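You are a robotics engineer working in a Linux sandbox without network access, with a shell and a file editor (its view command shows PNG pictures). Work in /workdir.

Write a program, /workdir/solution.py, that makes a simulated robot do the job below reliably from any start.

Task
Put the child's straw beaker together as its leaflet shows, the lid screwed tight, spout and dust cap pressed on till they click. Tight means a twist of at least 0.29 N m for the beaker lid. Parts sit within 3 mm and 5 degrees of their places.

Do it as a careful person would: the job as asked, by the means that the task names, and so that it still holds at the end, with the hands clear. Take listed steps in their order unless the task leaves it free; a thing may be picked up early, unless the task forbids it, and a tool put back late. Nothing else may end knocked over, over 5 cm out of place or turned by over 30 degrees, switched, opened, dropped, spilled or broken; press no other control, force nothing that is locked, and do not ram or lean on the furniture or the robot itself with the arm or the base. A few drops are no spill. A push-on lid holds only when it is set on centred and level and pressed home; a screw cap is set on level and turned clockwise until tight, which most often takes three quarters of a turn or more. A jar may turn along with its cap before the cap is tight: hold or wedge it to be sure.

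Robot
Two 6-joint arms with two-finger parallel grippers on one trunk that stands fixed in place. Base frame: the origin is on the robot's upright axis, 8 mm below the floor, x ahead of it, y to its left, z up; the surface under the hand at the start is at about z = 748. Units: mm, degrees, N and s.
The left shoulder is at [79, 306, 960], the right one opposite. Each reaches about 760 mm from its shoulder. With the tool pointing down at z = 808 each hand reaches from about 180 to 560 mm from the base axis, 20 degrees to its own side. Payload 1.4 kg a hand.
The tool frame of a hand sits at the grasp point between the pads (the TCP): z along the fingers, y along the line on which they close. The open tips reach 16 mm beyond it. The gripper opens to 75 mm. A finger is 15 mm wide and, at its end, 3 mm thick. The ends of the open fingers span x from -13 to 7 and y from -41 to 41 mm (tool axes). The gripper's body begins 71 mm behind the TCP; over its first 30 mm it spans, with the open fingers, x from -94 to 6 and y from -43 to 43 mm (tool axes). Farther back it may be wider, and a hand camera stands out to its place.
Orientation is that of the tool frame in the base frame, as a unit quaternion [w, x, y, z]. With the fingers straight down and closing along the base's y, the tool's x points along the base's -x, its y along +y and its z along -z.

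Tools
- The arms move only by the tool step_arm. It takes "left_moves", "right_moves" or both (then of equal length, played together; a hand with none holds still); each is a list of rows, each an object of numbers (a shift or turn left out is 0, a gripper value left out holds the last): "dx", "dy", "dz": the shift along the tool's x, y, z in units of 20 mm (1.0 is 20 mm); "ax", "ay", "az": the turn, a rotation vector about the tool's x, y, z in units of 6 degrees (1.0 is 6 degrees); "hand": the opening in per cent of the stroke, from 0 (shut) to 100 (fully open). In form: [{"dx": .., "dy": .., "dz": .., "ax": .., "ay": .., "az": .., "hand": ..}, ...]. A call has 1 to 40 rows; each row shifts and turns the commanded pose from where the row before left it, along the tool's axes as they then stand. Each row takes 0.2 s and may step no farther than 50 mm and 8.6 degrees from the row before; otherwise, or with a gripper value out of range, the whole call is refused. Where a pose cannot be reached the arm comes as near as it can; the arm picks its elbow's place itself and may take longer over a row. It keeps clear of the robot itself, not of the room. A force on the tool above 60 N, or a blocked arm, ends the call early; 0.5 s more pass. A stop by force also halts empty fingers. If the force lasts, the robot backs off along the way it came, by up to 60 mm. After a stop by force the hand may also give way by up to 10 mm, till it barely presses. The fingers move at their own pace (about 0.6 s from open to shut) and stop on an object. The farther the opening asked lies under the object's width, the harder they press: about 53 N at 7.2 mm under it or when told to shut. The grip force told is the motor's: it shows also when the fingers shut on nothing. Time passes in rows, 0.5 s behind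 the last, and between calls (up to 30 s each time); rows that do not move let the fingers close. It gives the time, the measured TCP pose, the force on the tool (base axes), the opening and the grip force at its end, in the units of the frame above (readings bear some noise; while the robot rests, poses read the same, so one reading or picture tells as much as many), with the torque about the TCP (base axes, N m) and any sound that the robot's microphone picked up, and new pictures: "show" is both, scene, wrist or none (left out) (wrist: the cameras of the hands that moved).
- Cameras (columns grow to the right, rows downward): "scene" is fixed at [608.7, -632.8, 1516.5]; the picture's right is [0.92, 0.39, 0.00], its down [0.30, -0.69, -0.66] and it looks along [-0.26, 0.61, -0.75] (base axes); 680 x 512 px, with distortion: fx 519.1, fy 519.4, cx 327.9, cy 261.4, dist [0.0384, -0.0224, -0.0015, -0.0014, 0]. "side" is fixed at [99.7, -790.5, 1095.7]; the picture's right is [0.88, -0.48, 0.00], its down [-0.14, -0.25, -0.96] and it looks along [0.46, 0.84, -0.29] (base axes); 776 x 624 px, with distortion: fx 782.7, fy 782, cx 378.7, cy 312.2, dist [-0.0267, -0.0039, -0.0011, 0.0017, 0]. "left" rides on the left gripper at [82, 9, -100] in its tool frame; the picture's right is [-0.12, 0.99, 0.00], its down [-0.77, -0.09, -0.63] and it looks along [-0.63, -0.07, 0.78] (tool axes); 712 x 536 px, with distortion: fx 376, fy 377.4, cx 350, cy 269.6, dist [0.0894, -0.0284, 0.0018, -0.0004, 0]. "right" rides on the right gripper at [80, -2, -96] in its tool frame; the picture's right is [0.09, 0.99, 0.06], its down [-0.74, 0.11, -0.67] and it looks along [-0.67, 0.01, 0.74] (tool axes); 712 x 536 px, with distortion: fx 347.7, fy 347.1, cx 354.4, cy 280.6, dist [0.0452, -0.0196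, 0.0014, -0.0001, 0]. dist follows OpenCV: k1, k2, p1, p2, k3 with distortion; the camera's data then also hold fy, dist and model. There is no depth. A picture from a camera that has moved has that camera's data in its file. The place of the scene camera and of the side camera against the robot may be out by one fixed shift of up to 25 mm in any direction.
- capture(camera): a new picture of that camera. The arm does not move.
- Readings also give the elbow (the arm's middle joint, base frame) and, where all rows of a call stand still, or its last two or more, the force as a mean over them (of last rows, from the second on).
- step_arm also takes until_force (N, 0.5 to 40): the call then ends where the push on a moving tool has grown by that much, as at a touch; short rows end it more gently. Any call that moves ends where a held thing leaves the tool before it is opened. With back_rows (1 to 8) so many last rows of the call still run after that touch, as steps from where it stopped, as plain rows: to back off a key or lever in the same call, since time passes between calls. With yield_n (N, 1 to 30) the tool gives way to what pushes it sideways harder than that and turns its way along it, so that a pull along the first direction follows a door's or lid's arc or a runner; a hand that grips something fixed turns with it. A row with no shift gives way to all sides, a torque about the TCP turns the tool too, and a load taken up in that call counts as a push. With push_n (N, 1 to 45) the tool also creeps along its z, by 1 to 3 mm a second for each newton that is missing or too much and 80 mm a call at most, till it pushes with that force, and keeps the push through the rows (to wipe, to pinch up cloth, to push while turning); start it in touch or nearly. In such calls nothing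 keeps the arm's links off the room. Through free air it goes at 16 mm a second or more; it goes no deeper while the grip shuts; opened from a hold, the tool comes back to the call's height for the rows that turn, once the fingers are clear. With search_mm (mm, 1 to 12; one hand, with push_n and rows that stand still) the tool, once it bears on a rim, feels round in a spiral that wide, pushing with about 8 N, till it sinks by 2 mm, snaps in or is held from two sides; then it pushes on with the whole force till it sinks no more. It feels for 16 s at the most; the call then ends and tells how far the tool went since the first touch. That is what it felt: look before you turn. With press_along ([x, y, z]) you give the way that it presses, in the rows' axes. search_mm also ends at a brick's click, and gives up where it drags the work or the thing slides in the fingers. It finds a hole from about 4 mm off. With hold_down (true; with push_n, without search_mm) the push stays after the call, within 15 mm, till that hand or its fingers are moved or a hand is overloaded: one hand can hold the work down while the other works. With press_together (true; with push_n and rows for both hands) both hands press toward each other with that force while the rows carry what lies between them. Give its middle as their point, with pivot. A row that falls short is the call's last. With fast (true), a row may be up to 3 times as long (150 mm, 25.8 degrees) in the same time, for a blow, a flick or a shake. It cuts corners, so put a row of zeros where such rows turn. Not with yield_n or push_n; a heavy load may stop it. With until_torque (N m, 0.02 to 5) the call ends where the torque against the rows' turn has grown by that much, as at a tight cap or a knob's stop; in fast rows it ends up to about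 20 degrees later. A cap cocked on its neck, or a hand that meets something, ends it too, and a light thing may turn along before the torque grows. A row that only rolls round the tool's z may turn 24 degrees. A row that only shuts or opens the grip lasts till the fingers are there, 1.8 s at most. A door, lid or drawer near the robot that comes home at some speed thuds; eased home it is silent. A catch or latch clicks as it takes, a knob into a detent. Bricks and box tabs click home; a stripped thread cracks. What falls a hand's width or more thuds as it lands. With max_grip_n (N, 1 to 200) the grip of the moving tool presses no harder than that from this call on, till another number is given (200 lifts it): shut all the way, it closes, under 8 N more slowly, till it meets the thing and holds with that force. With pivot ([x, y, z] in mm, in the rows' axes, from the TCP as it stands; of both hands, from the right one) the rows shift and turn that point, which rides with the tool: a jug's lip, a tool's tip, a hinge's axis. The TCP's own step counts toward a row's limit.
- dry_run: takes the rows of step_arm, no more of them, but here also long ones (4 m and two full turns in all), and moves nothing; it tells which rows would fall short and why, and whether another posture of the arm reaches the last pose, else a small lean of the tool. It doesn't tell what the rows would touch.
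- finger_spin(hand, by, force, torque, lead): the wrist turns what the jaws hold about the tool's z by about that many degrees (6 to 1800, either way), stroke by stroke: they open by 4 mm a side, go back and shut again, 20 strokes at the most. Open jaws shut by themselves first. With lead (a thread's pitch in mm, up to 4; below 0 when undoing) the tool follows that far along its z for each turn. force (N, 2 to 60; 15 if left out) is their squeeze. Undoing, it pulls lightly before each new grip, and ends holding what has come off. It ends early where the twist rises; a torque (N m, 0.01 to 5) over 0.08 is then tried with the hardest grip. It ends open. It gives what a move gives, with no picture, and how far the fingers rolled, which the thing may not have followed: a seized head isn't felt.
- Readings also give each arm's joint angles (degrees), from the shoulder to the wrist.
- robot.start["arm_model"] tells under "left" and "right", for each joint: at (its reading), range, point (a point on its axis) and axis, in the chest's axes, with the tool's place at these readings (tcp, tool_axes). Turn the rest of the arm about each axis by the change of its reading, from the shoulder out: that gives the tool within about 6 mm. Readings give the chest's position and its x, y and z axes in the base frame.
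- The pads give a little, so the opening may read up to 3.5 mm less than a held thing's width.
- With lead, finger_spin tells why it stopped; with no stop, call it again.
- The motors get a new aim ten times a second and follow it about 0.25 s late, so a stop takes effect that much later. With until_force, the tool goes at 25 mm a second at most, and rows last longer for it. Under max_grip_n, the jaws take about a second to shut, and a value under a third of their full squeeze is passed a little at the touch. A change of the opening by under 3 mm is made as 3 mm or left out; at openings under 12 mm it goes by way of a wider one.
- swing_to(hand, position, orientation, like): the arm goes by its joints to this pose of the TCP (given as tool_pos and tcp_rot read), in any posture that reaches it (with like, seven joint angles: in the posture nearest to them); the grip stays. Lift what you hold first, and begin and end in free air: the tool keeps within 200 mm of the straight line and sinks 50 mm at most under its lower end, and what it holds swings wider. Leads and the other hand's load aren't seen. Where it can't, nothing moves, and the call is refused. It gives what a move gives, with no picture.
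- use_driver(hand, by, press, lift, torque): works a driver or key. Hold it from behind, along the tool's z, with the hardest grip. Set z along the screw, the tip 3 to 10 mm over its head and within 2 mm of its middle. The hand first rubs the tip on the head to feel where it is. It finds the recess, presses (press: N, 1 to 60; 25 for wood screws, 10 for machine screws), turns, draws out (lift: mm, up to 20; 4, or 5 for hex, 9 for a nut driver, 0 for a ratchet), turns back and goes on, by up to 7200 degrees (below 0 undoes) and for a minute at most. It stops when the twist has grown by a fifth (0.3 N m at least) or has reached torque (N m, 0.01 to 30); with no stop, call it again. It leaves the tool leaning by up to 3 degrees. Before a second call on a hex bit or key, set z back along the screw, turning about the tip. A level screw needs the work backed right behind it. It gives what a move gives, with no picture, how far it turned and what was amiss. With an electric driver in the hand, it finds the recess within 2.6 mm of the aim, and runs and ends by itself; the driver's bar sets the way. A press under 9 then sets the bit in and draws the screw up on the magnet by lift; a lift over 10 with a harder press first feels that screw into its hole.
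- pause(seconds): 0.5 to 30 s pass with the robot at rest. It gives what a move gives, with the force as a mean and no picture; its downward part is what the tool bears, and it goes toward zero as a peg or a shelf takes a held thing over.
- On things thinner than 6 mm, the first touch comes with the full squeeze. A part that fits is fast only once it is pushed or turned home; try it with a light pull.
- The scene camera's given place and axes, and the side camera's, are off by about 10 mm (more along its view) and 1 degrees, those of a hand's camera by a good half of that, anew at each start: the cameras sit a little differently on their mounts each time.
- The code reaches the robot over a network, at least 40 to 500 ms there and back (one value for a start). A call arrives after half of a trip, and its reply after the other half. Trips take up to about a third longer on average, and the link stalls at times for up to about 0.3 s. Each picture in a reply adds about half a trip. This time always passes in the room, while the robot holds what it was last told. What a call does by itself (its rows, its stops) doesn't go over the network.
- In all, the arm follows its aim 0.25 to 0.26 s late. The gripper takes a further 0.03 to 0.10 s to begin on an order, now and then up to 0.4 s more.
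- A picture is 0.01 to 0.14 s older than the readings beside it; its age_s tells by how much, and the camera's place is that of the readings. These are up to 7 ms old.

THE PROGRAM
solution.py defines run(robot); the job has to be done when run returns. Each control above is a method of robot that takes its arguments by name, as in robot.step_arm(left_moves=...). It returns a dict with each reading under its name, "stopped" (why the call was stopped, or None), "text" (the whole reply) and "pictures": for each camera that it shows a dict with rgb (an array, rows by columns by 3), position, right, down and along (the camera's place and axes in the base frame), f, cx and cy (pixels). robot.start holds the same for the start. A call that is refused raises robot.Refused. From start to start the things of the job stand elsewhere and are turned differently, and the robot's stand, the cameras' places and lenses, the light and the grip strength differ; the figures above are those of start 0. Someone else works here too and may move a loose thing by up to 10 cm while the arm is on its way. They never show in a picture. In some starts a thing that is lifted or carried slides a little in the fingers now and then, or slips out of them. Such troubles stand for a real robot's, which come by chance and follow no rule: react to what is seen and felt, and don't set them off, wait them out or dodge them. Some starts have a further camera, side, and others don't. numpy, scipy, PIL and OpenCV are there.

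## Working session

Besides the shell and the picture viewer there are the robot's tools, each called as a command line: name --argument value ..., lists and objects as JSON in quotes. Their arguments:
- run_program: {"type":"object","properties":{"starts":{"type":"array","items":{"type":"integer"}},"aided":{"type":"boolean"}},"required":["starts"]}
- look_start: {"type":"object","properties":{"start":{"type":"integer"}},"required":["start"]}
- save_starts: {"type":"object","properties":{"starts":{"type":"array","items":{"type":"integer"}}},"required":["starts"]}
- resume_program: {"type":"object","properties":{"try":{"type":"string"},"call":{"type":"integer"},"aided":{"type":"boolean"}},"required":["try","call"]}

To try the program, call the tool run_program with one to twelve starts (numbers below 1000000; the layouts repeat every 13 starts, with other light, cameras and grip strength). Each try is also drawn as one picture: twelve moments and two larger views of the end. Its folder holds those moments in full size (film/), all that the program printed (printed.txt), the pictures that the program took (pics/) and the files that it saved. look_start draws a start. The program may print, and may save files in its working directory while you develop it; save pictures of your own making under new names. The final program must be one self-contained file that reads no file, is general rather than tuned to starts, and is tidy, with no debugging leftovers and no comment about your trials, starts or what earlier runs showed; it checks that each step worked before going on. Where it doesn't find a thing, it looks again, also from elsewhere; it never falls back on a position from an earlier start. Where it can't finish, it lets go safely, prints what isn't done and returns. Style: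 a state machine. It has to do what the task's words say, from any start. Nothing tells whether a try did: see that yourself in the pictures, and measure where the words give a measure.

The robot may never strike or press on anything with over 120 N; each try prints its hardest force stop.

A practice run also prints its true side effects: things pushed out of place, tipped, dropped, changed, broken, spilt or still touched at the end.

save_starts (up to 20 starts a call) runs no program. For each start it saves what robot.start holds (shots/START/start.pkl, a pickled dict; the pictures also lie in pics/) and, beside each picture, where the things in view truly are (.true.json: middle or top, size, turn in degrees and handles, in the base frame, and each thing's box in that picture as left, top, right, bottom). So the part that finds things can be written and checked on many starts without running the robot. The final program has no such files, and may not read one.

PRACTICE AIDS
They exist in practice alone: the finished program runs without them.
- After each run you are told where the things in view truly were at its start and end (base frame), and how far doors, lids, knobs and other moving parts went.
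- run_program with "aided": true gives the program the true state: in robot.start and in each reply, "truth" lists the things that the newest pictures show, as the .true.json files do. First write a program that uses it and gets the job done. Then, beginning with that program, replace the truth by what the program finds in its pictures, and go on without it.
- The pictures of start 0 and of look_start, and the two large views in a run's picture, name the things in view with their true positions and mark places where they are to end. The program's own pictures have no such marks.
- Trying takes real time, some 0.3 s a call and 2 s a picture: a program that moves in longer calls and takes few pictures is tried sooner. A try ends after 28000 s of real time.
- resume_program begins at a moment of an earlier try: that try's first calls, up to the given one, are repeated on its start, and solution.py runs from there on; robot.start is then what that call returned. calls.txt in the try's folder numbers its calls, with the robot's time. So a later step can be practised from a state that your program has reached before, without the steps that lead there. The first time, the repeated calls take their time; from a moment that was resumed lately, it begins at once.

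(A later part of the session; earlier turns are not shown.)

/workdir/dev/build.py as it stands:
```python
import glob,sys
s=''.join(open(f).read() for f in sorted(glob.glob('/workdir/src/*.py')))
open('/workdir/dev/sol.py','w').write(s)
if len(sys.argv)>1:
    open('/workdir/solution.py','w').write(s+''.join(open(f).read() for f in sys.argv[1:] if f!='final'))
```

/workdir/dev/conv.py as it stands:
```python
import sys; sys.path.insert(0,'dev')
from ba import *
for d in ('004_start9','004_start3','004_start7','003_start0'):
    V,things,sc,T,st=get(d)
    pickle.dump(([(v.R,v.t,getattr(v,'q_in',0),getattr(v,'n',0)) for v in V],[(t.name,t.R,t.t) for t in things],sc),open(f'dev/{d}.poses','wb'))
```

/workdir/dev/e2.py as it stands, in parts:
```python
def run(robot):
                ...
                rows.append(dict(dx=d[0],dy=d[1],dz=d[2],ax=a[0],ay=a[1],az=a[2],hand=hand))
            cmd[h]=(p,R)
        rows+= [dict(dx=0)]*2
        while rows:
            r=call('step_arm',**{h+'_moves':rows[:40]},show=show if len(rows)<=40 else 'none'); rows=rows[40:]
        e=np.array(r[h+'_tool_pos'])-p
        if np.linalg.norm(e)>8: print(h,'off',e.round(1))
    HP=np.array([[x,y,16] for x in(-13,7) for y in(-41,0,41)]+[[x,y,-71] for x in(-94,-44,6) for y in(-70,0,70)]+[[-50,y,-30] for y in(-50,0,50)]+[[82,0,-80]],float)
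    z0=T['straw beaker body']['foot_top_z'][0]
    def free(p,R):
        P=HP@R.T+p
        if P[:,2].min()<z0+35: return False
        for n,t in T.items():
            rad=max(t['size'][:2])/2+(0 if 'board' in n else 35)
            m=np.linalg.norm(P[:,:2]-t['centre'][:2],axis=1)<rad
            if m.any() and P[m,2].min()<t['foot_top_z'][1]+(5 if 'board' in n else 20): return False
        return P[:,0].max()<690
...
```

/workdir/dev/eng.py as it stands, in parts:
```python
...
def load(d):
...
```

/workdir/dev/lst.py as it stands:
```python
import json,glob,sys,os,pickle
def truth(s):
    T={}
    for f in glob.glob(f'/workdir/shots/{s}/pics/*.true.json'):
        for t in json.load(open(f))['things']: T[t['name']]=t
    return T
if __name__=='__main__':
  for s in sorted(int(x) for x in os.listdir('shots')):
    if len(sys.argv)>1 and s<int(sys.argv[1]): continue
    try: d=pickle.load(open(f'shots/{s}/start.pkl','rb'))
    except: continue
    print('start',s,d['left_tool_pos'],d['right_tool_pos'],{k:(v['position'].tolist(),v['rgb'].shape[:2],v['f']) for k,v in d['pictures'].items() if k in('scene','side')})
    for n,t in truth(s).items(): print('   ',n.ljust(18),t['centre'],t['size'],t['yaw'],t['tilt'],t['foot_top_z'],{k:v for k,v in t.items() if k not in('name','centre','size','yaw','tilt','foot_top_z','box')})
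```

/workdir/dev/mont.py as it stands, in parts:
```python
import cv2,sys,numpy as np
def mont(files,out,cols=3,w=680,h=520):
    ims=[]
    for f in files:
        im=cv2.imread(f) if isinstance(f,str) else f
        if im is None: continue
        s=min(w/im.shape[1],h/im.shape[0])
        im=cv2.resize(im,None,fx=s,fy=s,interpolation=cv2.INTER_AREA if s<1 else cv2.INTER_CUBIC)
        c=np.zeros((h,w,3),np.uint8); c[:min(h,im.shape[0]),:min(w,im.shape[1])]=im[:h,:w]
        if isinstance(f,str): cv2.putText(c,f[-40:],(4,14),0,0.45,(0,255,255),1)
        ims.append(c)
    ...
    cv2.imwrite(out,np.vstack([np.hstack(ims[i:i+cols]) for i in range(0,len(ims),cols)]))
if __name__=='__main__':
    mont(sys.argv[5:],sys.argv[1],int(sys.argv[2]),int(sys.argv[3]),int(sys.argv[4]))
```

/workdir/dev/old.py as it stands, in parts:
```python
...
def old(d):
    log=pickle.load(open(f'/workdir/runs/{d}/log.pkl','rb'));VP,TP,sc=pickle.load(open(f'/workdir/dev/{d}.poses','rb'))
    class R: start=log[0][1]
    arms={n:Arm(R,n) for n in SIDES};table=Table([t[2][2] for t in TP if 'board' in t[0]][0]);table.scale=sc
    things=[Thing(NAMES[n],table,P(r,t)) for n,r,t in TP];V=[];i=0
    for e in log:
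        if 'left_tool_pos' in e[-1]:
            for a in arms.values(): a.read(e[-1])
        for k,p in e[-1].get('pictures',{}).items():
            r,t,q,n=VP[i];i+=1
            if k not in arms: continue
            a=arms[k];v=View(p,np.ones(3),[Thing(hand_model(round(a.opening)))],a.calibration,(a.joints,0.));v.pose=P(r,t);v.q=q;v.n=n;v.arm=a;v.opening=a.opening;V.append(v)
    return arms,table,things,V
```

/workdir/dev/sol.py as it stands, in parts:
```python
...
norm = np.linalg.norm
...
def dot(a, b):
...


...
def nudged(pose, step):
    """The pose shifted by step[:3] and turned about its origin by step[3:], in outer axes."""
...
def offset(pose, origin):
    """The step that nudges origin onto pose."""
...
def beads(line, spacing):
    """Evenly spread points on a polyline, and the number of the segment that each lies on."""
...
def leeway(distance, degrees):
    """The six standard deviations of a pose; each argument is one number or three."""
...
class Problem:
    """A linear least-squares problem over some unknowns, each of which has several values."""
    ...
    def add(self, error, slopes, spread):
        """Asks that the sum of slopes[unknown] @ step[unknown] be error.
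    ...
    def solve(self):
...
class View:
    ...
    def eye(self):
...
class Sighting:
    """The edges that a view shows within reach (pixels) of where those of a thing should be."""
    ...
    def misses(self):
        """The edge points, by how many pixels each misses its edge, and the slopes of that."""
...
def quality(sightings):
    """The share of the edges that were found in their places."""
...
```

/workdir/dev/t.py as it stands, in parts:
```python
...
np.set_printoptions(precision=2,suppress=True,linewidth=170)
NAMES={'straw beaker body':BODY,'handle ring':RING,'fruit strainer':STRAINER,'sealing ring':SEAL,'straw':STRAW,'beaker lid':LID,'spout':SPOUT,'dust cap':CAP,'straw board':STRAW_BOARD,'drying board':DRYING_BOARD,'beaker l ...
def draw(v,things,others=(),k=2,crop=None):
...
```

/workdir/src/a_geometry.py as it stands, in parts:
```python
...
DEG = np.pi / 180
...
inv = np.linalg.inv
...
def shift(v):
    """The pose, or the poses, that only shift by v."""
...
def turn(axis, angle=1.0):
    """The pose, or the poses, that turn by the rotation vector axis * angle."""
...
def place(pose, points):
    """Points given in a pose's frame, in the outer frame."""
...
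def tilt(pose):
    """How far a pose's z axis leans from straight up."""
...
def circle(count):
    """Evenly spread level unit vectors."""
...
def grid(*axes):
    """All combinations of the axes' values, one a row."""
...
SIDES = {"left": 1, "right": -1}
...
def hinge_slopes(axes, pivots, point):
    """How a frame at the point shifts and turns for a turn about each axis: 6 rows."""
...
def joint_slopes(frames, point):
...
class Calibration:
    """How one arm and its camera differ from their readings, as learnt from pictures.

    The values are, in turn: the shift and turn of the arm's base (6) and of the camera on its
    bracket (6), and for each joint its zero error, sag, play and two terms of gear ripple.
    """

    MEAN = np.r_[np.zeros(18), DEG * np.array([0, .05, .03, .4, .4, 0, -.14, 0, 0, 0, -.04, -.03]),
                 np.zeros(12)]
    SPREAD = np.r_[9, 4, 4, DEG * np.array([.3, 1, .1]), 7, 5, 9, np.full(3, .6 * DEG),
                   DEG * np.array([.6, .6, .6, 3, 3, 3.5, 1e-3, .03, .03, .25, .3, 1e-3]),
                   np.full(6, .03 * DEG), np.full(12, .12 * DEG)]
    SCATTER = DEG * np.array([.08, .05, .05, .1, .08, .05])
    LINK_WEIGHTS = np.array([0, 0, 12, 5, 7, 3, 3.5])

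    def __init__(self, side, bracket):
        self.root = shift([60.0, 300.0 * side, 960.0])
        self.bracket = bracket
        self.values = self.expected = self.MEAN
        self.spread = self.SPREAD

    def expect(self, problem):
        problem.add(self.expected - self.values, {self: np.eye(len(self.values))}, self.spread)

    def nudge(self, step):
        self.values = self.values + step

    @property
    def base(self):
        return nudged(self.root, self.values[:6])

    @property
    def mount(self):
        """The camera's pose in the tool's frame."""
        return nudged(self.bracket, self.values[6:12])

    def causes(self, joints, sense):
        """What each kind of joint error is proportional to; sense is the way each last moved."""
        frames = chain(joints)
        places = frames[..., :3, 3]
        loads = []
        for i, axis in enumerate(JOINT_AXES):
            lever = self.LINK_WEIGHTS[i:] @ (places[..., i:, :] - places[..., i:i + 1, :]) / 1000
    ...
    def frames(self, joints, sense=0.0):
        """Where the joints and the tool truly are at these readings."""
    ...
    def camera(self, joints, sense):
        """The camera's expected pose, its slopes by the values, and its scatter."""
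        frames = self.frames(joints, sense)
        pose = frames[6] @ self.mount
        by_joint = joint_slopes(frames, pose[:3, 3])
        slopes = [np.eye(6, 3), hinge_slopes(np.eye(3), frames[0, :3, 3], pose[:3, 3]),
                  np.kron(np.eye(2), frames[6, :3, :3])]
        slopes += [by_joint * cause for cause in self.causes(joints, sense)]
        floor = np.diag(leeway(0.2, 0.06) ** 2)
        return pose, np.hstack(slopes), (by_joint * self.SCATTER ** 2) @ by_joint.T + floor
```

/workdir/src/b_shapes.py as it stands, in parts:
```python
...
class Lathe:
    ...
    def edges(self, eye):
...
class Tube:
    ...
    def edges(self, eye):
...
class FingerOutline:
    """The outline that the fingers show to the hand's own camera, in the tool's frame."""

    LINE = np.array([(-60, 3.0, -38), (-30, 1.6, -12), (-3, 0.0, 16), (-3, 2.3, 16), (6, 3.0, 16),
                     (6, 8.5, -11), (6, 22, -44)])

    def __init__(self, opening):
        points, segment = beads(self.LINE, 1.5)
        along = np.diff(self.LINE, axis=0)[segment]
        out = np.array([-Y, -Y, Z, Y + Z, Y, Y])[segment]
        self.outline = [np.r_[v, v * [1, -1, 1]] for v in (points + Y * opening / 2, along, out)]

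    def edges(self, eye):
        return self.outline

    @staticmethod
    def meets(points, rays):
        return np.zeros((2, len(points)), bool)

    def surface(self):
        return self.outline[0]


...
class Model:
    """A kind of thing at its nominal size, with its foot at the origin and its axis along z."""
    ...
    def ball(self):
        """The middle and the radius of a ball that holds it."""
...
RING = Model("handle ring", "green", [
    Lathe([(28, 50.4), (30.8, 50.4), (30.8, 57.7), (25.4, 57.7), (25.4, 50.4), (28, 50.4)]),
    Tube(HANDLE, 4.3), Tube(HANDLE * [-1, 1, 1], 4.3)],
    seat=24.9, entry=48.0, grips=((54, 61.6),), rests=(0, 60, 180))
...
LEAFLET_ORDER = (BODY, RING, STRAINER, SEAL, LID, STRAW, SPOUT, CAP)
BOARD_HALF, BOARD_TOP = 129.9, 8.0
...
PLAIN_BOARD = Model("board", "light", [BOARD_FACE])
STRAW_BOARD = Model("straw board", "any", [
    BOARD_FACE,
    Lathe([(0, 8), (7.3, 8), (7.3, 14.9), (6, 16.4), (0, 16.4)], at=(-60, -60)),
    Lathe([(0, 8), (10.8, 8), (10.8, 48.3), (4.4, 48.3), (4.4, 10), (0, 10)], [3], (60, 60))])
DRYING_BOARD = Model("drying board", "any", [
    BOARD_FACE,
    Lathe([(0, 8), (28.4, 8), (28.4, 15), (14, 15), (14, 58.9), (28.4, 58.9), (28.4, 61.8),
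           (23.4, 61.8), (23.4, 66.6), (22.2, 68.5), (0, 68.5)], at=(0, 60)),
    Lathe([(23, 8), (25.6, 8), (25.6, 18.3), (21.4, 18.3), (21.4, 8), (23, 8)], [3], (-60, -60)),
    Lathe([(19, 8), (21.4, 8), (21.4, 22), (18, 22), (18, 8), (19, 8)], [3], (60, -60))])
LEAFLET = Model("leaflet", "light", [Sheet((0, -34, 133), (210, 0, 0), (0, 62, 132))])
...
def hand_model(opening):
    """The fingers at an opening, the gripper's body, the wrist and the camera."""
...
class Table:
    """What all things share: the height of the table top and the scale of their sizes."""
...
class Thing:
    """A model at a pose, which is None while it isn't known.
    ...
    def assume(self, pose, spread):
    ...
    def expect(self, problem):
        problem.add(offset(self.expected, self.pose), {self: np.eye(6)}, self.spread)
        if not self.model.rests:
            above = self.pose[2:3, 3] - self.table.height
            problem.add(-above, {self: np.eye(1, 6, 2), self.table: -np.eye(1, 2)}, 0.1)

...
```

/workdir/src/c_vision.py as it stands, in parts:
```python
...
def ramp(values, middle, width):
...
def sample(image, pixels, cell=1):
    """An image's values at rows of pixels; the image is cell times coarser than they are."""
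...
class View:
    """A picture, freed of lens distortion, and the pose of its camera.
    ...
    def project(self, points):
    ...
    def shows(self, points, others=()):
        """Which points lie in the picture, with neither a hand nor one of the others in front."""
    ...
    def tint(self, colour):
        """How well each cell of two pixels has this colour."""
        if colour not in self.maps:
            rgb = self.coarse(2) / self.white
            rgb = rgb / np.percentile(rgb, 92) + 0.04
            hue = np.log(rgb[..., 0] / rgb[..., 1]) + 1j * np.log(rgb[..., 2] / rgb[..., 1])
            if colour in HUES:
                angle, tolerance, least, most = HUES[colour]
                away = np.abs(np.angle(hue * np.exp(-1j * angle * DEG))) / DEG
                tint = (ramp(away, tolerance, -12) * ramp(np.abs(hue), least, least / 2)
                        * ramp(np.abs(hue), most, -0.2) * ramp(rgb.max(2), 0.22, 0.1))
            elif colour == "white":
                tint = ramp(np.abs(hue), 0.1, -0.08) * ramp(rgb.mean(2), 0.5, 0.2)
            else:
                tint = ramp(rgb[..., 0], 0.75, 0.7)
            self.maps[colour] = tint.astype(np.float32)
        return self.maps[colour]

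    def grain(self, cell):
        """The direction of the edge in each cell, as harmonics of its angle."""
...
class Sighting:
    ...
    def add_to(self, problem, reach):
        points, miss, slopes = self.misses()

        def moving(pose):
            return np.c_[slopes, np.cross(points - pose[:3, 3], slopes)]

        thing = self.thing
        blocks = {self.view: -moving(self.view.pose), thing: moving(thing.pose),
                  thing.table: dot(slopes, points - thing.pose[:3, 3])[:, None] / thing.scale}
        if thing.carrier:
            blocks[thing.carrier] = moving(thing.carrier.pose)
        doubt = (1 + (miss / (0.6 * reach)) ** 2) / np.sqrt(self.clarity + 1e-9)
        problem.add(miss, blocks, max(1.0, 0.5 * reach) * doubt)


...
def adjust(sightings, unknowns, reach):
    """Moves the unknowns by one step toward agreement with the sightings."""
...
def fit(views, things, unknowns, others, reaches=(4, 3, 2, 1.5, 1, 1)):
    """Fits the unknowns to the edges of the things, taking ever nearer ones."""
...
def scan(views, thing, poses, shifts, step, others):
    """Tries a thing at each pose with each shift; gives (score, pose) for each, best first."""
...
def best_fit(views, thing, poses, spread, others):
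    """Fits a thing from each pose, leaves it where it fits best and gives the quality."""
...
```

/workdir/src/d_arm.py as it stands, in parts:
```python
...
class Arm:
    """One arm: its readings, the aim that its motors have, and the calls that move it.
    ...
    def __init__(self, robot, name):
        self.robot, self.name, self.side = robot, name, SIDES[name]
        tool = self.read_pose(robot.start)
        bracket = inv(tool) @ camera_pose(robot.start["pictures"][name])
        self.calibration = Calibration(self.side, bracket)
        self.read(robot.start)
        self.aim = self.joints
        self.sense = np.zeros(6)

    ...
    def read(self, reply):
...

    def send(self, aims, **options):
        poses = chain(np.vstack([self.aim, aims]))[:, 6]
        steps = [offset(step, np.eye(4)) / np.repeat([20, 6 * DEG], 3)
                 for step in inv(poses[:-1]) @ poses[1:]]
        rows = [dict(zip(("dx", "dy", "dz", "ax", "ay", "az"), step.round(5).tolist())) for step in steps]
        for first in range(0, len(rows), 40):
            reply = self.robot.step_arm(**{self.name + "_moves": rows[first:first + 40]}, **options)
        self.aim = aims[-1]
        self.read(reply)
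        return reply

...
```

View /workdir/v/m1.png

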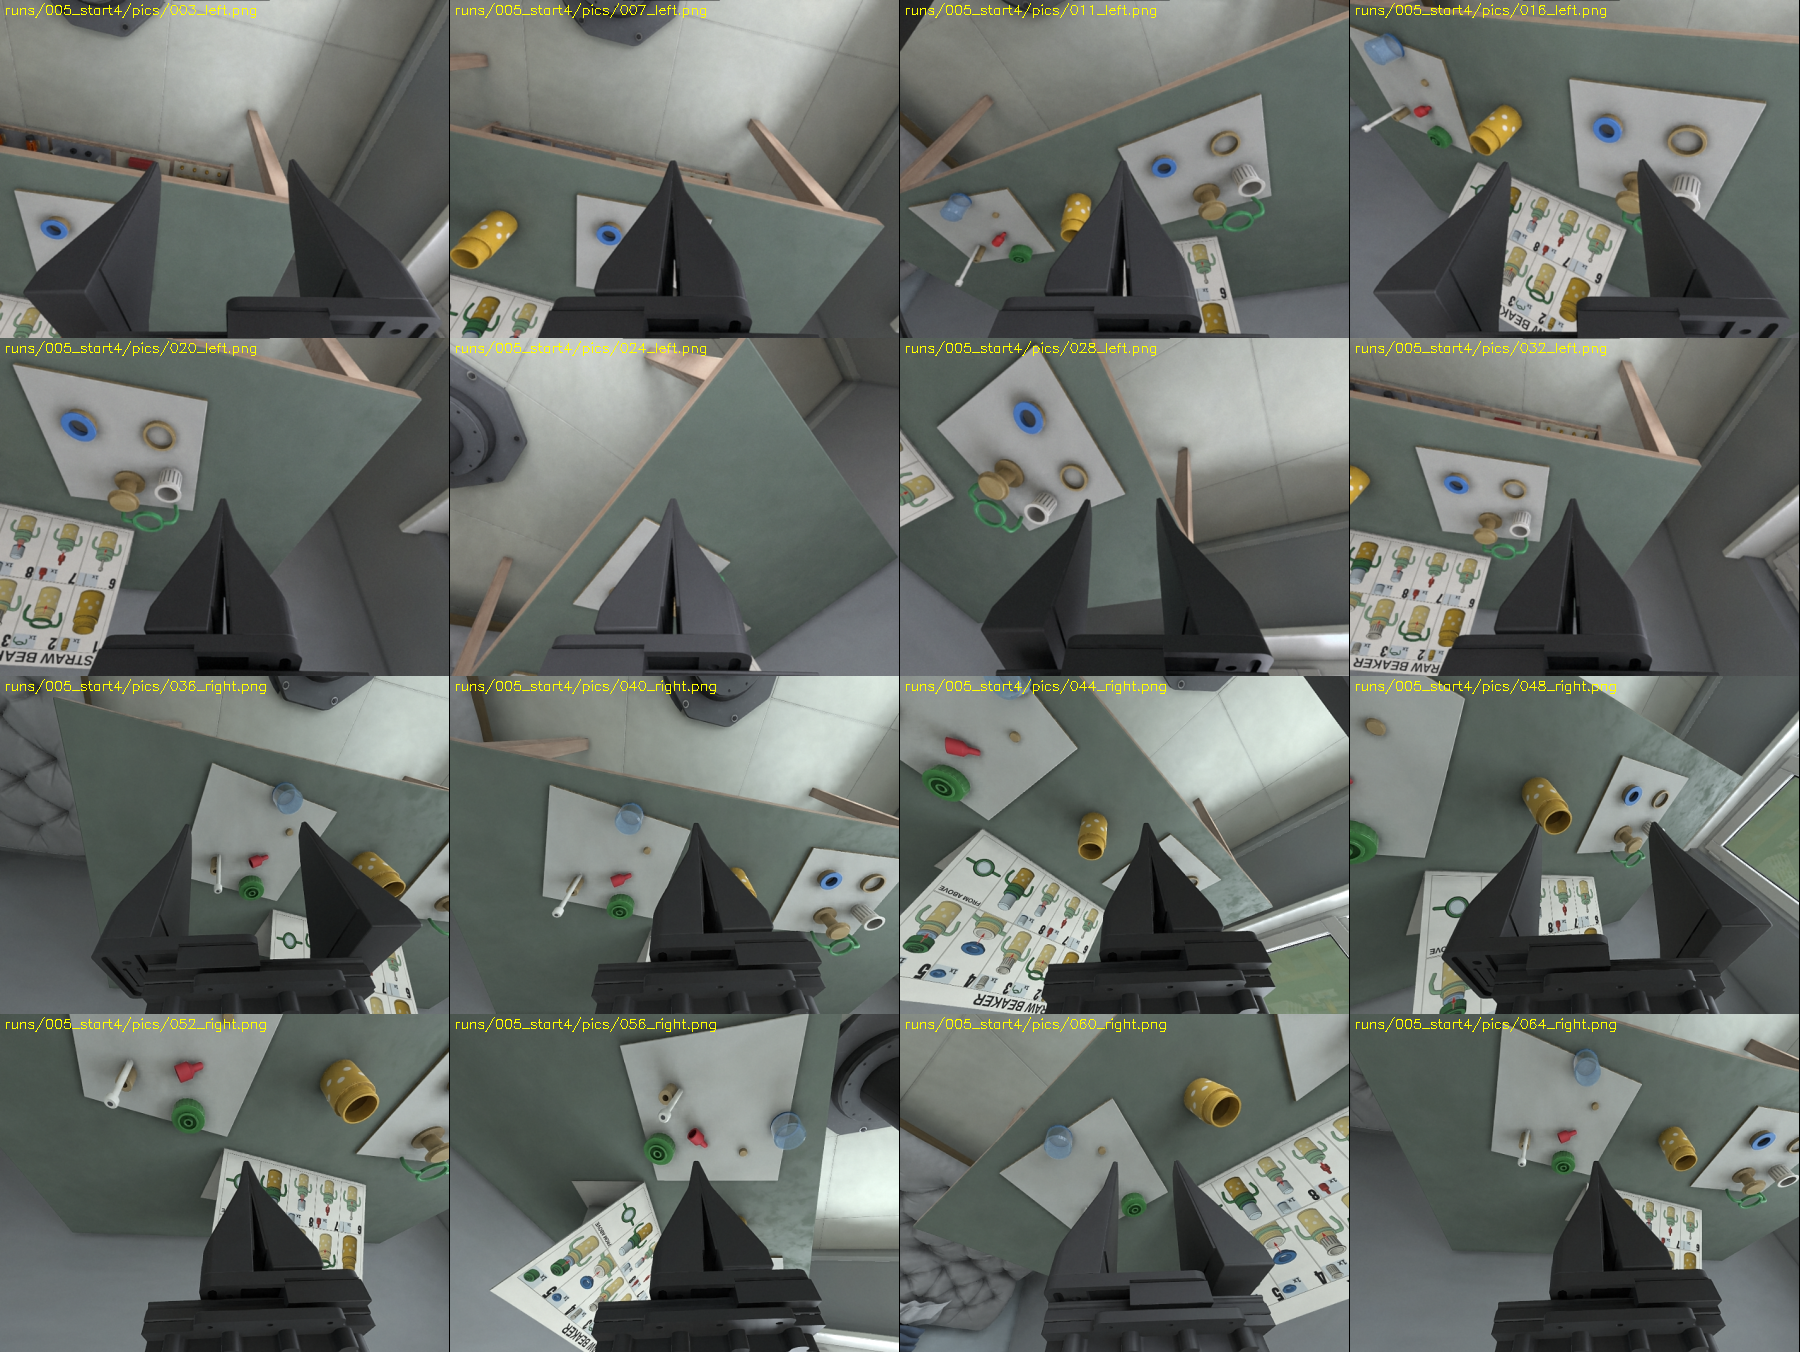

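```bash
cd /workdir && sed -i "s/getattr(v,'n',0))/getattr(v,'n',0),v.t0)/" dev/conv.py && OMP_NUM_THREADS=1 python3 dev/conv.py && sed -i "s/            r,t,q,n=VP\[i\];i+=1/            r,t,q,n,t0=min(VP,key=lambda x:norm(x[4]-p['position']));q*=norm(t0-p['position'])<.01/" dev/old.py && rm v/m1.png; python3 dev/f1.py
```

```text
004_start9 47 sight 2.5 0.7487506712029715Traceback (most recent call last):
  File "/workdir/dev/f1.py", line 7, in <module>
    for i in range(5): pr=adjust(S,U,2 if i<3 else 1)
                          ~~~~~~^^^^^^^^^^^^^^^^^^^^^
  File "/workdir/dev/sol.py", line 864, in adjust
    for unknown, step in problem.solve().items():
                         ~~~~~~~~~~~~~^^
  File "/workdir/dev/sol.py", line 158, in solve
    matrix[np.ix_(columns, columns)] += block
ValueError: operands could not be broadcast together with shapes (14,14) (13,13) (14,14) 
```

```bash
cd /workdir && python3 - <<'E'
s=open('src/c_vision.py').read()
s=s.replace('''thing.table: dot(slopes, points - thing.pose[:3, 3])[:, None] / thing.scale}''','''thing.table: np.c_[0 * miss, dot(slopes, points - thing.pose[:3, 3])]}''')
open('src/c_vision.py','w').write(s)
E
python3 dev/f1.py
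```

```text
004_start9 47 sight 2.6 0.7487506712029715
3.1 0.754269629565816 1.0500582739839022 735.2445394650954
left [-3.75  1.25  0.78] [-0.21 -0.12 -0.  ] [-2.06  2.33 -0.41] [0.3  1.25 0.57] [-0.17 -0.76 -0.14] [-0.14  0.04 -0.58 -0.81 -0.14 -2.1 ]
right [7.52 0.81 0.77] [ 0.19 -1.02  0.01] [ 0.41  6.29 -4.09] [0.29 1.27 0.37] [ 0.34  0.3  -0.09] [ 0.41  0.68  0.51  1.32 -2.65  3.58]
004_start3 15 sight 0.8 0.7020543857045608
1.0 0.7077119261313458 0.9556338396857453 734.0437744977925
left [0. 0. 0.] [0. 0. 0.] [0. 0. 0.] [7. 5. 9.] [0. 0. 0.] [0. 0. 0. 0. 0. 0.]
right [-7.22  2.51  0.8 ] [-0.   -0.12  0.02] [-1.52  1.52 13.99] [0.42 1.25 0.58] [ 0.21 -0.89 -0.17] [ 0.66 -0.47 -0.13 -2.1  -1.97 -4.22]
004_start7 61 sight 3.5 0.7503543200287247
4.3 0.7554162987632709 0.9760016060287341 741.8228270856728
left [-3.16 -2.04  1.47] [-0.15 -0.63 -0.01] [-6.33 -2.82 12.12] [0.23 1.2  0.3 ] [0.39 0.09 0.22] [-0.31  0.3   0.3  -1.56  0.65  4.97]
right [5.74 0.43 1.27] [ 0.09 -0.86 -0.  ] [ 1.35 -1.92 -8.88] [0.29 1.32 0.39] [-0.73  0.12  0.18] [-0.06  0.51  0.53  0.52 -0.73  3.85]
003_start0 24 sight 1.2 0.7640413430871584
1.5 0.7595534618129515 0.9755963654471528 748.5964504748445
left [-11.2    5.43   2.98] [0.11 0.02 0.01] [-2.69  1.14  0.87] [0.77 1.46 2.18] [-0.18 -0.07 -0.08] [ 0.28 -0.05 -0.27 -2.97 -2.75 -1.52]
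right [14.32 -1.25 -3.58] [ 0.19 -0.55  0.01] [16.48 -1.31 -9.87] [0.41 1.44 0.66] [0.   0.29 0.08] [ 0.26 -0.16 -0.5   3.99 -1.6   1.28]
[74.9, 74.9, 74.9, 49.9, 25.0, 0.0]
```

View /workdir/v/m1.png

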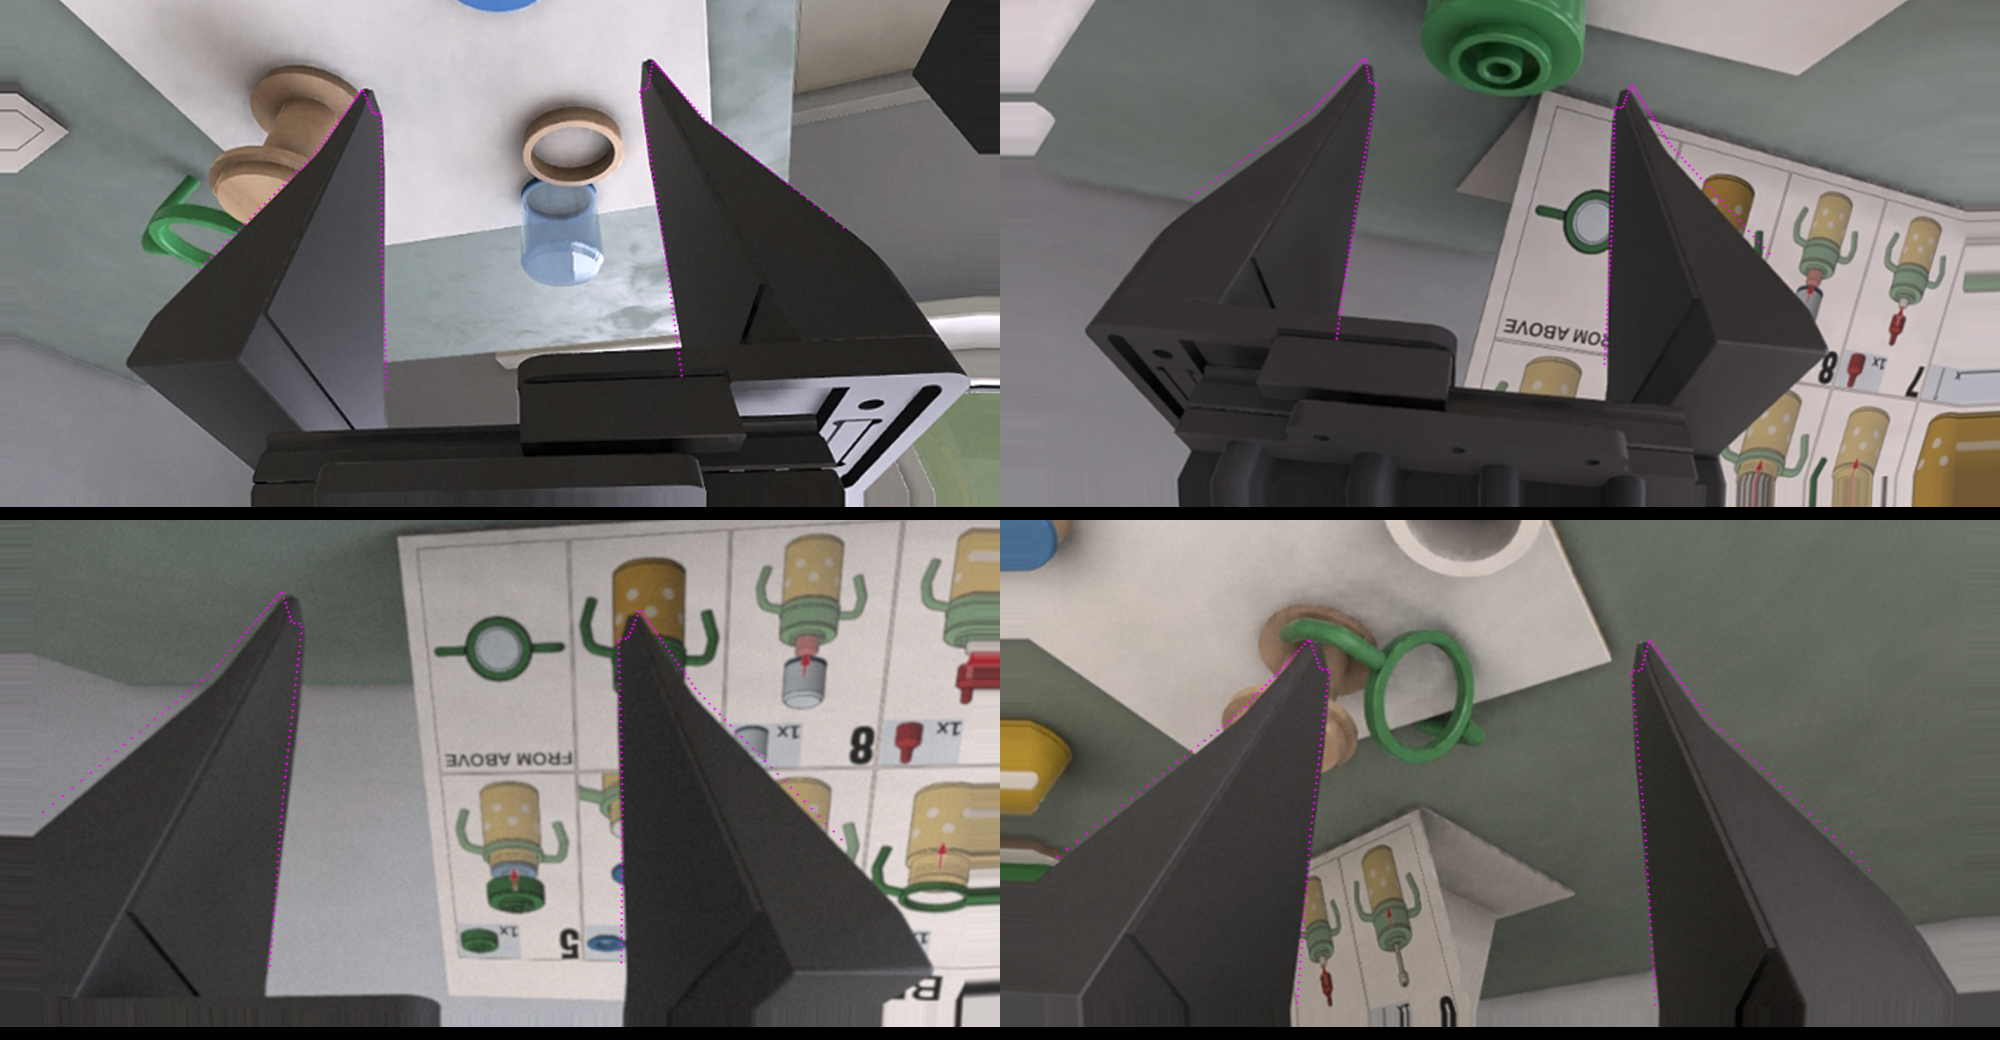

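```bash
cd /workdir && sed -i 's/out = np.array(\[-Y, -Y, Z, Y + Z, Y, Y\])/out = np.array([-Y, -Y, -Y, Z, Y, Y])/' src/b_shapes.py && cat > dev/f2.py <<'E'
from t import *
D=[x for x in pickle.load(open('dev/mounts.pk','rb')) if not(x[0]=='004_start3' and x[1]=='left')]
L0=np.array([(-55,3,-34),(-25,1.4,-7),(-3,0,16),(6,0,16),(6,2.5,16),(6,8,-11),(6,19,-40)],float);FingerOutline.LINE=L0.copy()
M=[x[2].copy() for x in D]
for reach in (5,4,3,2,2,1.5,1,1,1):
    L=FingerOutline.LINE;pr=Problem(list(range(len(D)))+['L']);sp=np.tile([.3,2,.3],7);pr.add((L0-L).ravel(),{'L':np.eye(21)},sp);Q=[]
    for i,(d,n,m,C,W) in enumerate(D):
        pr.add(offset(m,M[i]),{i:np.eye(6)},C);S=[]
        for v,o in W:
            if o<10: continue
            v.pose=M[i];s=Sighting(v,Thing(Model('f','any',[FingerOutline(o)]),None,np.eye(4)),[],reach);S.append(s)
            P,miss,G=s.misses();sg=np.c_[0*miss+1,np.sign(P[:,1]),0*miss+1];p=P*sg-Y*o/2
            B,seg=beads(L,1.5);k=seg[cKDTree(B).query(p)[1]];f=norm(p-L[k],axis=1)/norm(L[k+1]-L[k],axis=1)
            J=np.zeros((len(p),7,3));r=np.arange(len(p));J[r,k]=G*sg*(1-f)[:,None];J[r,k+1]=G*sg*f[:,None]
            pr.add(miss,{i:-np.c_[G,np.cross(P-v.eye,G)],'L':J.reshape(-1,21)},2*(1+(miss/(.6*reach))**2)/np.sqrt(s.clarity+1e-9))
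        Q.append(quality(S))
    st=pr.solve();FingerOutline.LINE=L+st['L'].reshape(7,3);M=[nudged(m,st[i]) for i,m in enumerate(M)]
print(np.array(Q),FingerOutline.LINE)
for m,x in zip(M,D): print(offset(m,x[2])/leeway(1,1))
E
python3 dev/f2.py
```

```text
[0.86 0.85 0.82 0.82 0.85 0.82 0.82] [[-54.91   3.49 -34.1 ]
 [-24.97   0.46  -6.95]
 [ -3.24  -0.28  15.92]
 [  5.72   0.55  15.79]
 [  5.91   2.81  15.86]
 [  5.92   7.57 -11.19]
 [  6.    19.42 -40.  ]]
[-0.46 -0.12 -0.34 -0.   -0.01  0.06]
[0.92 0.7  0.76 0.01 0.11 0.26]
[ 0.91 -0.27  0.15  0.    0.03  0.04]
[ 0.22 -0.34  0.23 -0.01  0.01 -0.18]
[ 0.62  0.9   0.51 -0.    0.05  0.34]
[-0.33 -1.36  0.91  0.21 -0.11 -0.3 ]
[-1.7  -0.04 -0.43 -0.02 -0.1  -0.06]
```

```bash
cd /workdir && python3 - <<'E'
s=open('src/b_shapes.py').read()
a=s.index('    LINE = np.array');b=s.index('\n\n',a)
s=s[:a]+'''    LINE = np.array([(-55, 3.5, -34), (-25, 0.5, -7), (-3.2, -0.2, 15.9), (5.8, 0.5, 15.9),
                     (5.9, 2.8, 15.9), (5.9, 7.6, -11.2), (6, 19.4, -40)])'''+s[b:]
s=s.replace("if not self.model.rests:","if self.table and not self.model.rests:")
open('src/b_shapes.py','w').write(s)
s=open('src/a_geometry.py').read()
s=s.replace("return nudged(self.bracket, self.values[6:12])","return nudged(np.eye(4), self.values[6:12]) @ self.bracket")
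s=s.replace('''        by_joint = joint_slopes(frames, pose[:3, 3])
        slopes = [np.eye(6, 3), hinge_slopes(np.eye(3), frames[0, :3, 3], pose[:3, 3]),
                  np.kron(np.eye(2), frames[6, :3, :3])]
''','''        eye, axes = pose[:3, 3], frames[6, :3, :3]
        by_joint = joint_slopes(frames, eye)
        slopes = [np.eye(6, 3), hinge_slopes(np.eye(3), frames[0, :3, 3], eye),
                  np.eye(6, 3) @ axes, hinge_slopes(axes.T, frames[6, :3, 3], eye)]
''').replace("7, 5, 9, np.full(3, .6 * DEG),","leeway(0.5, 0.3),")
s=s.replace('''        self.values = self.expected = self.MEAN
''','''        self.values = self.expected = self.MEAN
''')
open('src/a_geometry.py','w').write(s)
E
cat > src/e_world.py <<'E'
# ------------------------------------------------------------------------------------------------
# The world: where things are
# ------------------------------------------------------------------------------------------------

MAP_STEP = 8
MAP_X, MAP_Y = np.arange(180, 860, MAP_STEP), np.arange(-720, 720, MAP_STEP)
FOUND = 0.5  # the least quality of a fit that counts


def mosaic(views, images, heights, others):
    """The mean of an image of each view, seen from above at these heights."""
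    points = grid(MAP_X, MAP_Y, heights)
    total, count = 0.0, 0.5
    for view, image in zip(views, images):
        shown = view.shows(points, others).reshape(-1, len(heights))
        total += shown * sample(image, view.project(points).reshape(-1, len(heights), 2), 2)
        count += shown
    return (total / count).mean(1).reshape(len(MAP_X), -1)


def summits(scores, apart, count):
    """The indices of a map's highest peaks, and their places."""
    rows, columns = np.nonzero((scores == ndimage.maximum_filter(scores, apart)) & (scores > 0.01))
    best = np.argsort(-scores[rows, columns])[:count]
    return [((i, j), np.array([MAP_X[i], MAP_Y[j], 0.0])) for i, j in zip(rows[best], columns[best])]


def span(reach, step):
    return np.arange(-reach, reach + step / 2, step)


class World:
    """What the cameras have shown of the things on the table."""

    def __init__(self, robot, arms):
        self.robot, self.arms = robot, arms
        self.table = Table(height=745.0)
        self.parts = [Thing(model, self.table) for model in LEAFLET_ORDER]
        self.body = self.parts[0]
        self.boards = []
        self.leaflet = Thing(LEAFLET)
        self.whites = {name: np.ones(3) for name in robot.start["pictures"]}

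    @property
    def things(self):
        return [t for t in self.boards + [self.leaflet] + self.parts if t.pose is not None]

    def view(self, name):
        picture = self.robot.capture(camera=name)["pictures"][name]
        arms = sorted(self.arms, key=lambda arm: arm.name != name)
        hands = [arm.hand() for arm in arms]
        if arms[0].name != name:
            return View(picture, self.whites[name], hands)
        posture = arms[0].joints, arms[0].sense
        return View(picture, self.whites[name], hands, arms[0].calibration, posture)

    def fixed_views(self):
        return [self.view(name) for name in self.whites if name not in SIDES]

    def find_bracket(self, arm):
        """Finds how a camera sits on its hand, from the outline of the open fingers."""
        view = View(self.robot.capture(camera=arm.name)["pictures"][arm.name], np.ones(3))
        view.pose = arm.calibration.bracket
        fingers = Thing(Model("fingers", "dark", [FingerOutline(arm.opening)]))
        shifts = grid(span(20, 2), span(20, 2), span(32, 2)) @ view.pose[:3, :3].T
        (_, pose), = scan([view], fingers, [np.eye(4)], shifts, 2, [])
        merit = best_fit([view], fingers, [pose], leeway(5, 0.5), [])
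        if merit > FOUND:
            arm.calibration.bracket = inv(fingers.pose) @ view.pose
        return merit

    def board_guesses(self, views):
        """Where the views, roughly laid together, show light squares on a darker ground."""
        light = mosaic(views, [view.tint("light") for view in views], [self.table.height], [])
        ticks = span(24 * MAP_STEP, MAP_STEP)
        headings, scores = turn(Z, np.arange(0, 90, 5) * DEG), []
        for heading in headings:
            out = np.abs(grid(ticks, ticks) @ heading[:2, :2]).max(1) - BOARD_HALF
            inside, border = out < 0, (out > 5) & (out < 45)
            kernel = inside / inside.sum() - border / border.sum()
            scores.append(cv2.filter2D(light, -1, kernel.reshape(len(ticks), -1)))
        return [shift(spot + Z * self.table.height) @ headings[np.argmax(scores, 0)[index]]
                for index, spot in summits(np.max(scores, 0), 35, 4)]

    def sight_board(self, views, guess):
        """Fits a board in each view by itself, since the cameras' poses are still in doubt."""
        board, sightings = Thing(PLAIN_BOARD, self.table), []
        poses = guess @ turn(Z, span(12, 4) * DEG)
        shifts = grid(span(72, 8), span(72, 8), span(25, 25))
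        for view in views:
            ranked = scan([view], board, poses, shifts, 12, [])
            if ranked[0][0] > 0.1:
                board.assume(ranked[0][1], leeway(15, 4))
                sighting, = fit([view], [board], [board], [], (9, 7, 5, 3, 2, 1, 1))
                if sighting.count > 80 and quality([sighting]) > 0.55:
                    sightings.append(sighting)
        board.assume(guess, leeway(50, (0.01, 0.01, 20)))
        return board, sightings

    def calibrate(self, views):
        """Finds the two boards and, by them, the table and the errors of the arms."""
        found = [self.sight_board(views, guess) for guess in self.board_guesses(views)]
        found = sorted(found, key=lambda pair: -len(pair[1]))[:2]
        if len(found) < 2 or len(found[1][1]) < 3:
            return False
        self.boards = [board for board, _ in found]
        unknowns = views + self.boards + [self.table] + [arm.calibration for arm in self.arms]
        for reach in np.geomspace(150, 2, 14):
            adjust(found[0][1] + found[1][1], unknowns, reach)
        fit(views, self.boards, unknowns, [], (8, 5, 3, 2, 1))
        for board in self.boards:
            self.name_board(board, views)
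        self.balance(views)
        return True

    @staticmethod
    def name_board(board, views):
        """Tells by its fixtures which board it is and which way round it lies."""
        trials = []
        for model, heading in itertools.product((STRAW_BOARD, DRYING_BOARD), range(4)):
            trial = Thing(model, board.table, board.pose @ turn(Z, heading * 90 * DEG))
            sightings = [Sighting(view, trial, [], 1.5) for view in views]
            trials.append((sum(s.hits - 0.4 * s.count for s in sightings), trial))
        best = max(trials, key=lambda trial: trial[0])[1]
        board.model = best.model
        board.assume(best.pose, board.spread)

    def balance(self, views):
        """Takes each camera's white from the boards."""
        patch = grid(span(110, 10), span(110, 10), [BOARD_TOP])
        points = np.vstack([place(board.pose, patch) for board in self.boards])
        for white in self.whites.values():
            colours = [sample(view.rgb, view.project(points)[None])[0, view.shows(points)]
                       for view in views if view.white is white]
            colours = np.vstack(colours + [np.ones(3)]) + 1.0
            bright = colours[colours.sum(1) >= np.median(colours.sum(1))]
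            white[:] = np.median(bright / bright[:, 1:2], axis=0)

    def find_leaflet(self, views):
        poses = shift([780, 0, self.table.height]) @ turn(Z, (span(40, 5) - 90) * DEG)
        shifts = grid(span(220, 14), span(490, 14), [0])
        ranked = scan(views[::2], self.leaflet, poses, shifts, 20, [])
        poses = [pose for _, pose in ranked[:3]]
        ranked = scan(views, self.leaflet, poses, grid(span(12, 3), span(12, 3), [0]), 8, [])
        return best_fit(views, self.leaflet, [ranked[0][1]], leeway(10, (1, 1, 5)), [])

    def evidence(self, view, colour):
        """Where a view may show a thing of this colour. White things show by their edges."""
        tint = view.tint(colour)
        if colour == "white":
            tint = cv2.dilate(tint, np.ones((3, 3))) * norm(view.grain(2)[..., :2], axis=2)
            for board in self.boards:
                for pixel in view.project(view.edges(board, [])[0]) / 2:
                    cv2.circle(tint, pixel.astype(int), 5, 0, -1)
        return cv2.GaussianBlur(tint, (0, 0), 2)

    def resting_poses(self, thing, lean):
        """A thing's poses at one lean with all headings, its middle over the origin."""
        headings = np.arange(0, 360, 15)
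        if lean % 180 == 0:
            headings = headings[:12] if thing.model is RING else headings[:1]
        pose = turn(X, lean * DEG) @ shift(-thing.model.ball[0] * thing.scale)
        foot = place(pose, thing.cloud)[:, 2].min()
        return shift(Z * (self.table.height - foot)) @ turn(Z, headings * DEG) @ pose

    def find(self, thing, views):
        """Searches the whole table for a loose thing. Its pose is None if it isn't found."""
        others = [other for other in self.things if other not in [thing] + thing.load]
        images = [self.evidence(view, thing.model.colour) for view in views]
        shifts = grid(span(20, 4), span(20, 4), (0, 8, 16))
        results = [(0.0, thing.pose)]
        for lean in thing.model.rests:
            poses = self.resting_poses(thing, lean)
            extent = np.ptp(place(poses[0], thing.cloud), axis=0)
            heights = self.table.height + 8 + extent[2] * np.array([0.4, 0.65, 0.9])
            votes = ndimage.gaussian_filter(mosaic(views, images, heights, others),
                                            extent[:2].max() / 4 / MAP_STEP)
            share = 0.2 if thing.model.colour == "white" else 0.5
            for index, spot in summits(votes, 5, 6):
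                if votes[index] < share * votes.max():
                    break
                nearest = self.best_views(views, spot + Z * heights[1], others)
                ranked = scan(nearest[:4], thing, shift(spot) @ poses, shifts, 4, others)
                starts = [pose for score, pose in ranked[:2] if score > 0.1]
                if starts:
                    merit = best_fit(nearest, thing, starts, leeway(5, 12), others)
                    results.append((merit, thing.pose))
                    TRACE(thing.model.name, lean, spot, round(votes[index], 2), round(ranked[0][0], 2), round(merit, 2))
        merit, pose = max(results, key=lambda result: result[0])
        if merit > 0:
            thing.assume(pose, leeway(2, 3))
        return merit

    @staticmethod
    def best_views(views, point, others):
        """The views that show most of what is round a point, best first."""
        points = point + grid((-25, 0, 25), (-25, 0, 25), (-15, 15))
        merits = [view.shows(points, others).mean() ** 2 * view.focal[0] / norm(point - view.eye)
                  for view in views]
        return [views[i] for i in np.argsort(merits)[::-1][:7]]


def TRACE(*a): pass
E
python3 - <<'E'
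s=open('/workdir/src/c_vision.py').read()
s=s.replace('''            else:
                tint = ramp(rgb[..., 0], 0.75, 0.7)''','''            elif colour == "dark":
                tint = ramp(rgb.mean(2), 0.4, -0.3)
            else:
                tint = ramp(rgb[..., 0], 0.75, 0.7)''')
open('/workdir/src/c_vision.py','w').write(s)
s=open('/workdir/src/d_arm.py').read()
s=s.replace('''    def send(self''','''    @property
    def tool(self):
        return self.calibration.tool(self.joints, self.sense)

    def hand(self):
        return Thing(hand_model(round(self.opening)), pose=self.tool)

    def send(self''')
open('/workdir/src/d_arm.py','w').write(s)
E
cat > dev/sv.py <<'E'
from t import *
def survey(s,fixed=True):
    st,L,fx,F=pickle.load(open(f'/workdir/runs/005_start{s}/survey.pkl','rb'))
    class R:
        start=st;cur=st
        def capture(camera): return R.cur
    arms={n:Arm(R,n) for n in SIDES};w=World(R,list(arms.values()));V=[];q=[]
    for a in w.arms: b=a.calibration.bracket;q.append(w.find_bracket(a));a.db=offset(a.calibration.bracket,b)/leeway(1,1)
    for n,r,sense,aim in L:
        R.cur=r
        for a in w.arms: a.read(r)
        arms[n].sense=sense;V.append(w.view(n))
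    for c,r in fx.items():
        R.cur=r
        if fixed: V.append(w.view(c))
    w.robot=None;w.bq=np.array(q)
    for a in w.arms: a.robot=None
    return w,V
def err(th,T):
    t=T[[k for k,m in NAMES.items() if m is th.model][0]];return np.r_[th.middle-t['centre'],tilt(th.pose)/DEG-t['tilt']].round(1)
if __name__=='__main__':
  if os.environ.get('TR'): sol.TRACE=print
  for s in sys.argv[1:]:
    t0=time.time();w,V=survey(s);T=truth(s);ok=w.calibrate(V);t1=time.time()
    print('start',s,w.bq,ok,'scale',round(w.table.scale,3),round(T['straw board']['size'][0]/260,3),'z',round(w.table.height,1),T['straw board']['foot_top_z'][0],[err(b,T)[:2] for b in w.boards])
    print('  views',np.array([quality([Sighting(v,b,[],1) for b in w.boards]) for v in V]))
    if not ok: continue
    print('  leaflet',round(w.find_leaflet(V),2),w.leaflet.pose[:3,3],T.get('beaker leaflet',{}).get('centre'));t2=time.time()
    for i in (0,4,3,6,1,7,2,5):
        p=w.parts[i];m=w.find(p,V);print('  ',p.model.name.split()[0],round(m,2),err(p,T) if m else '',end='')
    print('  t',np.diff([t0,t1,t2,time.time()]).round())
    for v in V: v.maps={}
    pickle.dump((w,V),open(f'/workdir/dev/w{s}.pk','wb'))
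E
TR=1 python3 dev/sv.py 4
```

```text
start 4 [0.8 0.8] False scale 1.0 0.935 z 745.0 741.0 []
  views [0. 0. 0. 0. 0. 0. 0. 0. 0. 0. 0. 0. 0. 0. 0. 0. 0. 0.]
```

```bash
cd /workdir && cat > dev/x.py <<'E'
from sv import *
w,V=survey(4);print([a.db for a in w.arms])
G=w.board_guesses(V);print([(g[:2,3],round(np.arctan2(g[1,0],g[0,0])/DEG)) for g in G])
b=Thing(PLAIN_BOARD,w.table)
for v in V:
    r=scan([v],b,G[0]@turn(Z,span(12,4)*DEG),grid(span(72,8),span(72,8),span(25,25)),12,[])
    b.assume(r[0][1],leeway(15,4));s,=fit([v],[b],[b],[],(9,7,5,3,2,1,1));print(round(r[0][0],2),r[0][1][:3,3],s.count,round(quality([s]),2))
E
python3 dev/x.py
```

```text
[array([-8.11, -7.94, -0.2 ,  0.46,  0.08, -0.51]), array([ 2.2 ,  1.51, -6.04, -0.47,  0.43,  0.81])]
[(array([ 468., -376.]), 70), (array([604., 136.]), 75), (array([852., -96.]), 45), (array([412., 712.]), 85)]
0.0 [ 396. -448.  720.] 0 0.0
0.0 [ 396. -448.  720.] 0 0.0
0.52 [ 476. -392.  720.] 163 0.53
0.46 [ 468. -400.  720.] 161 0.52
0.0 [ 396. -448.  720.] 0 0.0
0.0 [ 396. -448.  720.] 0 0.0
0.0 [ 396. -448.  720.] 0 0.0
0.0 [ 396. -448.  720.] 0 0.0
0.32 [ 476. -368.  720.] 126 0.5
0.46 [ 492. -368.  720.] 109 0.74
0.35 [ 492. -368.  720.] 85 0.78
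0.51 [ 500. -384.  720.] 62 0.76
0.52 [ 476. -384.  720.] 104 0.64
0.32 [ 476. -376.  720.] 159 0.41
0.52 [ 484. -384.  720.] 146 0.5
0.49 [ 484. -376.  720.] 163 0.44
0.28 [ 444. -408.  720.] 176 0.51
0.52 [ 492. -352.  720.] 155 0.39
```

```bash
cd /workdir && cat > dev/x.py <<'E'
from sv import *
w,V=survey(4)
G=w.board_guesses(V);I=[]
b=Thing(PLAIN_BOARD,w.table)
for v in [V[i] for i in (2,13,15,16)]:
    r=scan([v],b,G[0]@turn(Z,span(12,4)*DEG),grid(span(72,8),span(72,8),span(25,25)),12,[])
    b.assume(r[0][1],leeway(15,4));s,=fit([v],[b],[b],[],(9,7,5,3,2,1,1));I.append(draw(v,[b],k=3,crop=10));print(s.clarity.mean(),np.percentile(abs(s.misses()[1]),[50,75,90]))
mont(I,'v/m1.png',2,600,450)
E
python3 dev/x.py
```

```text
0.80161196 [0.27 1.46 3.16]
0.6606142 [0.93 2.24 3.85]
0.6622813 [0.66 2.11 4.  ]
0.71481 [0.38 1.62 3.86]
```

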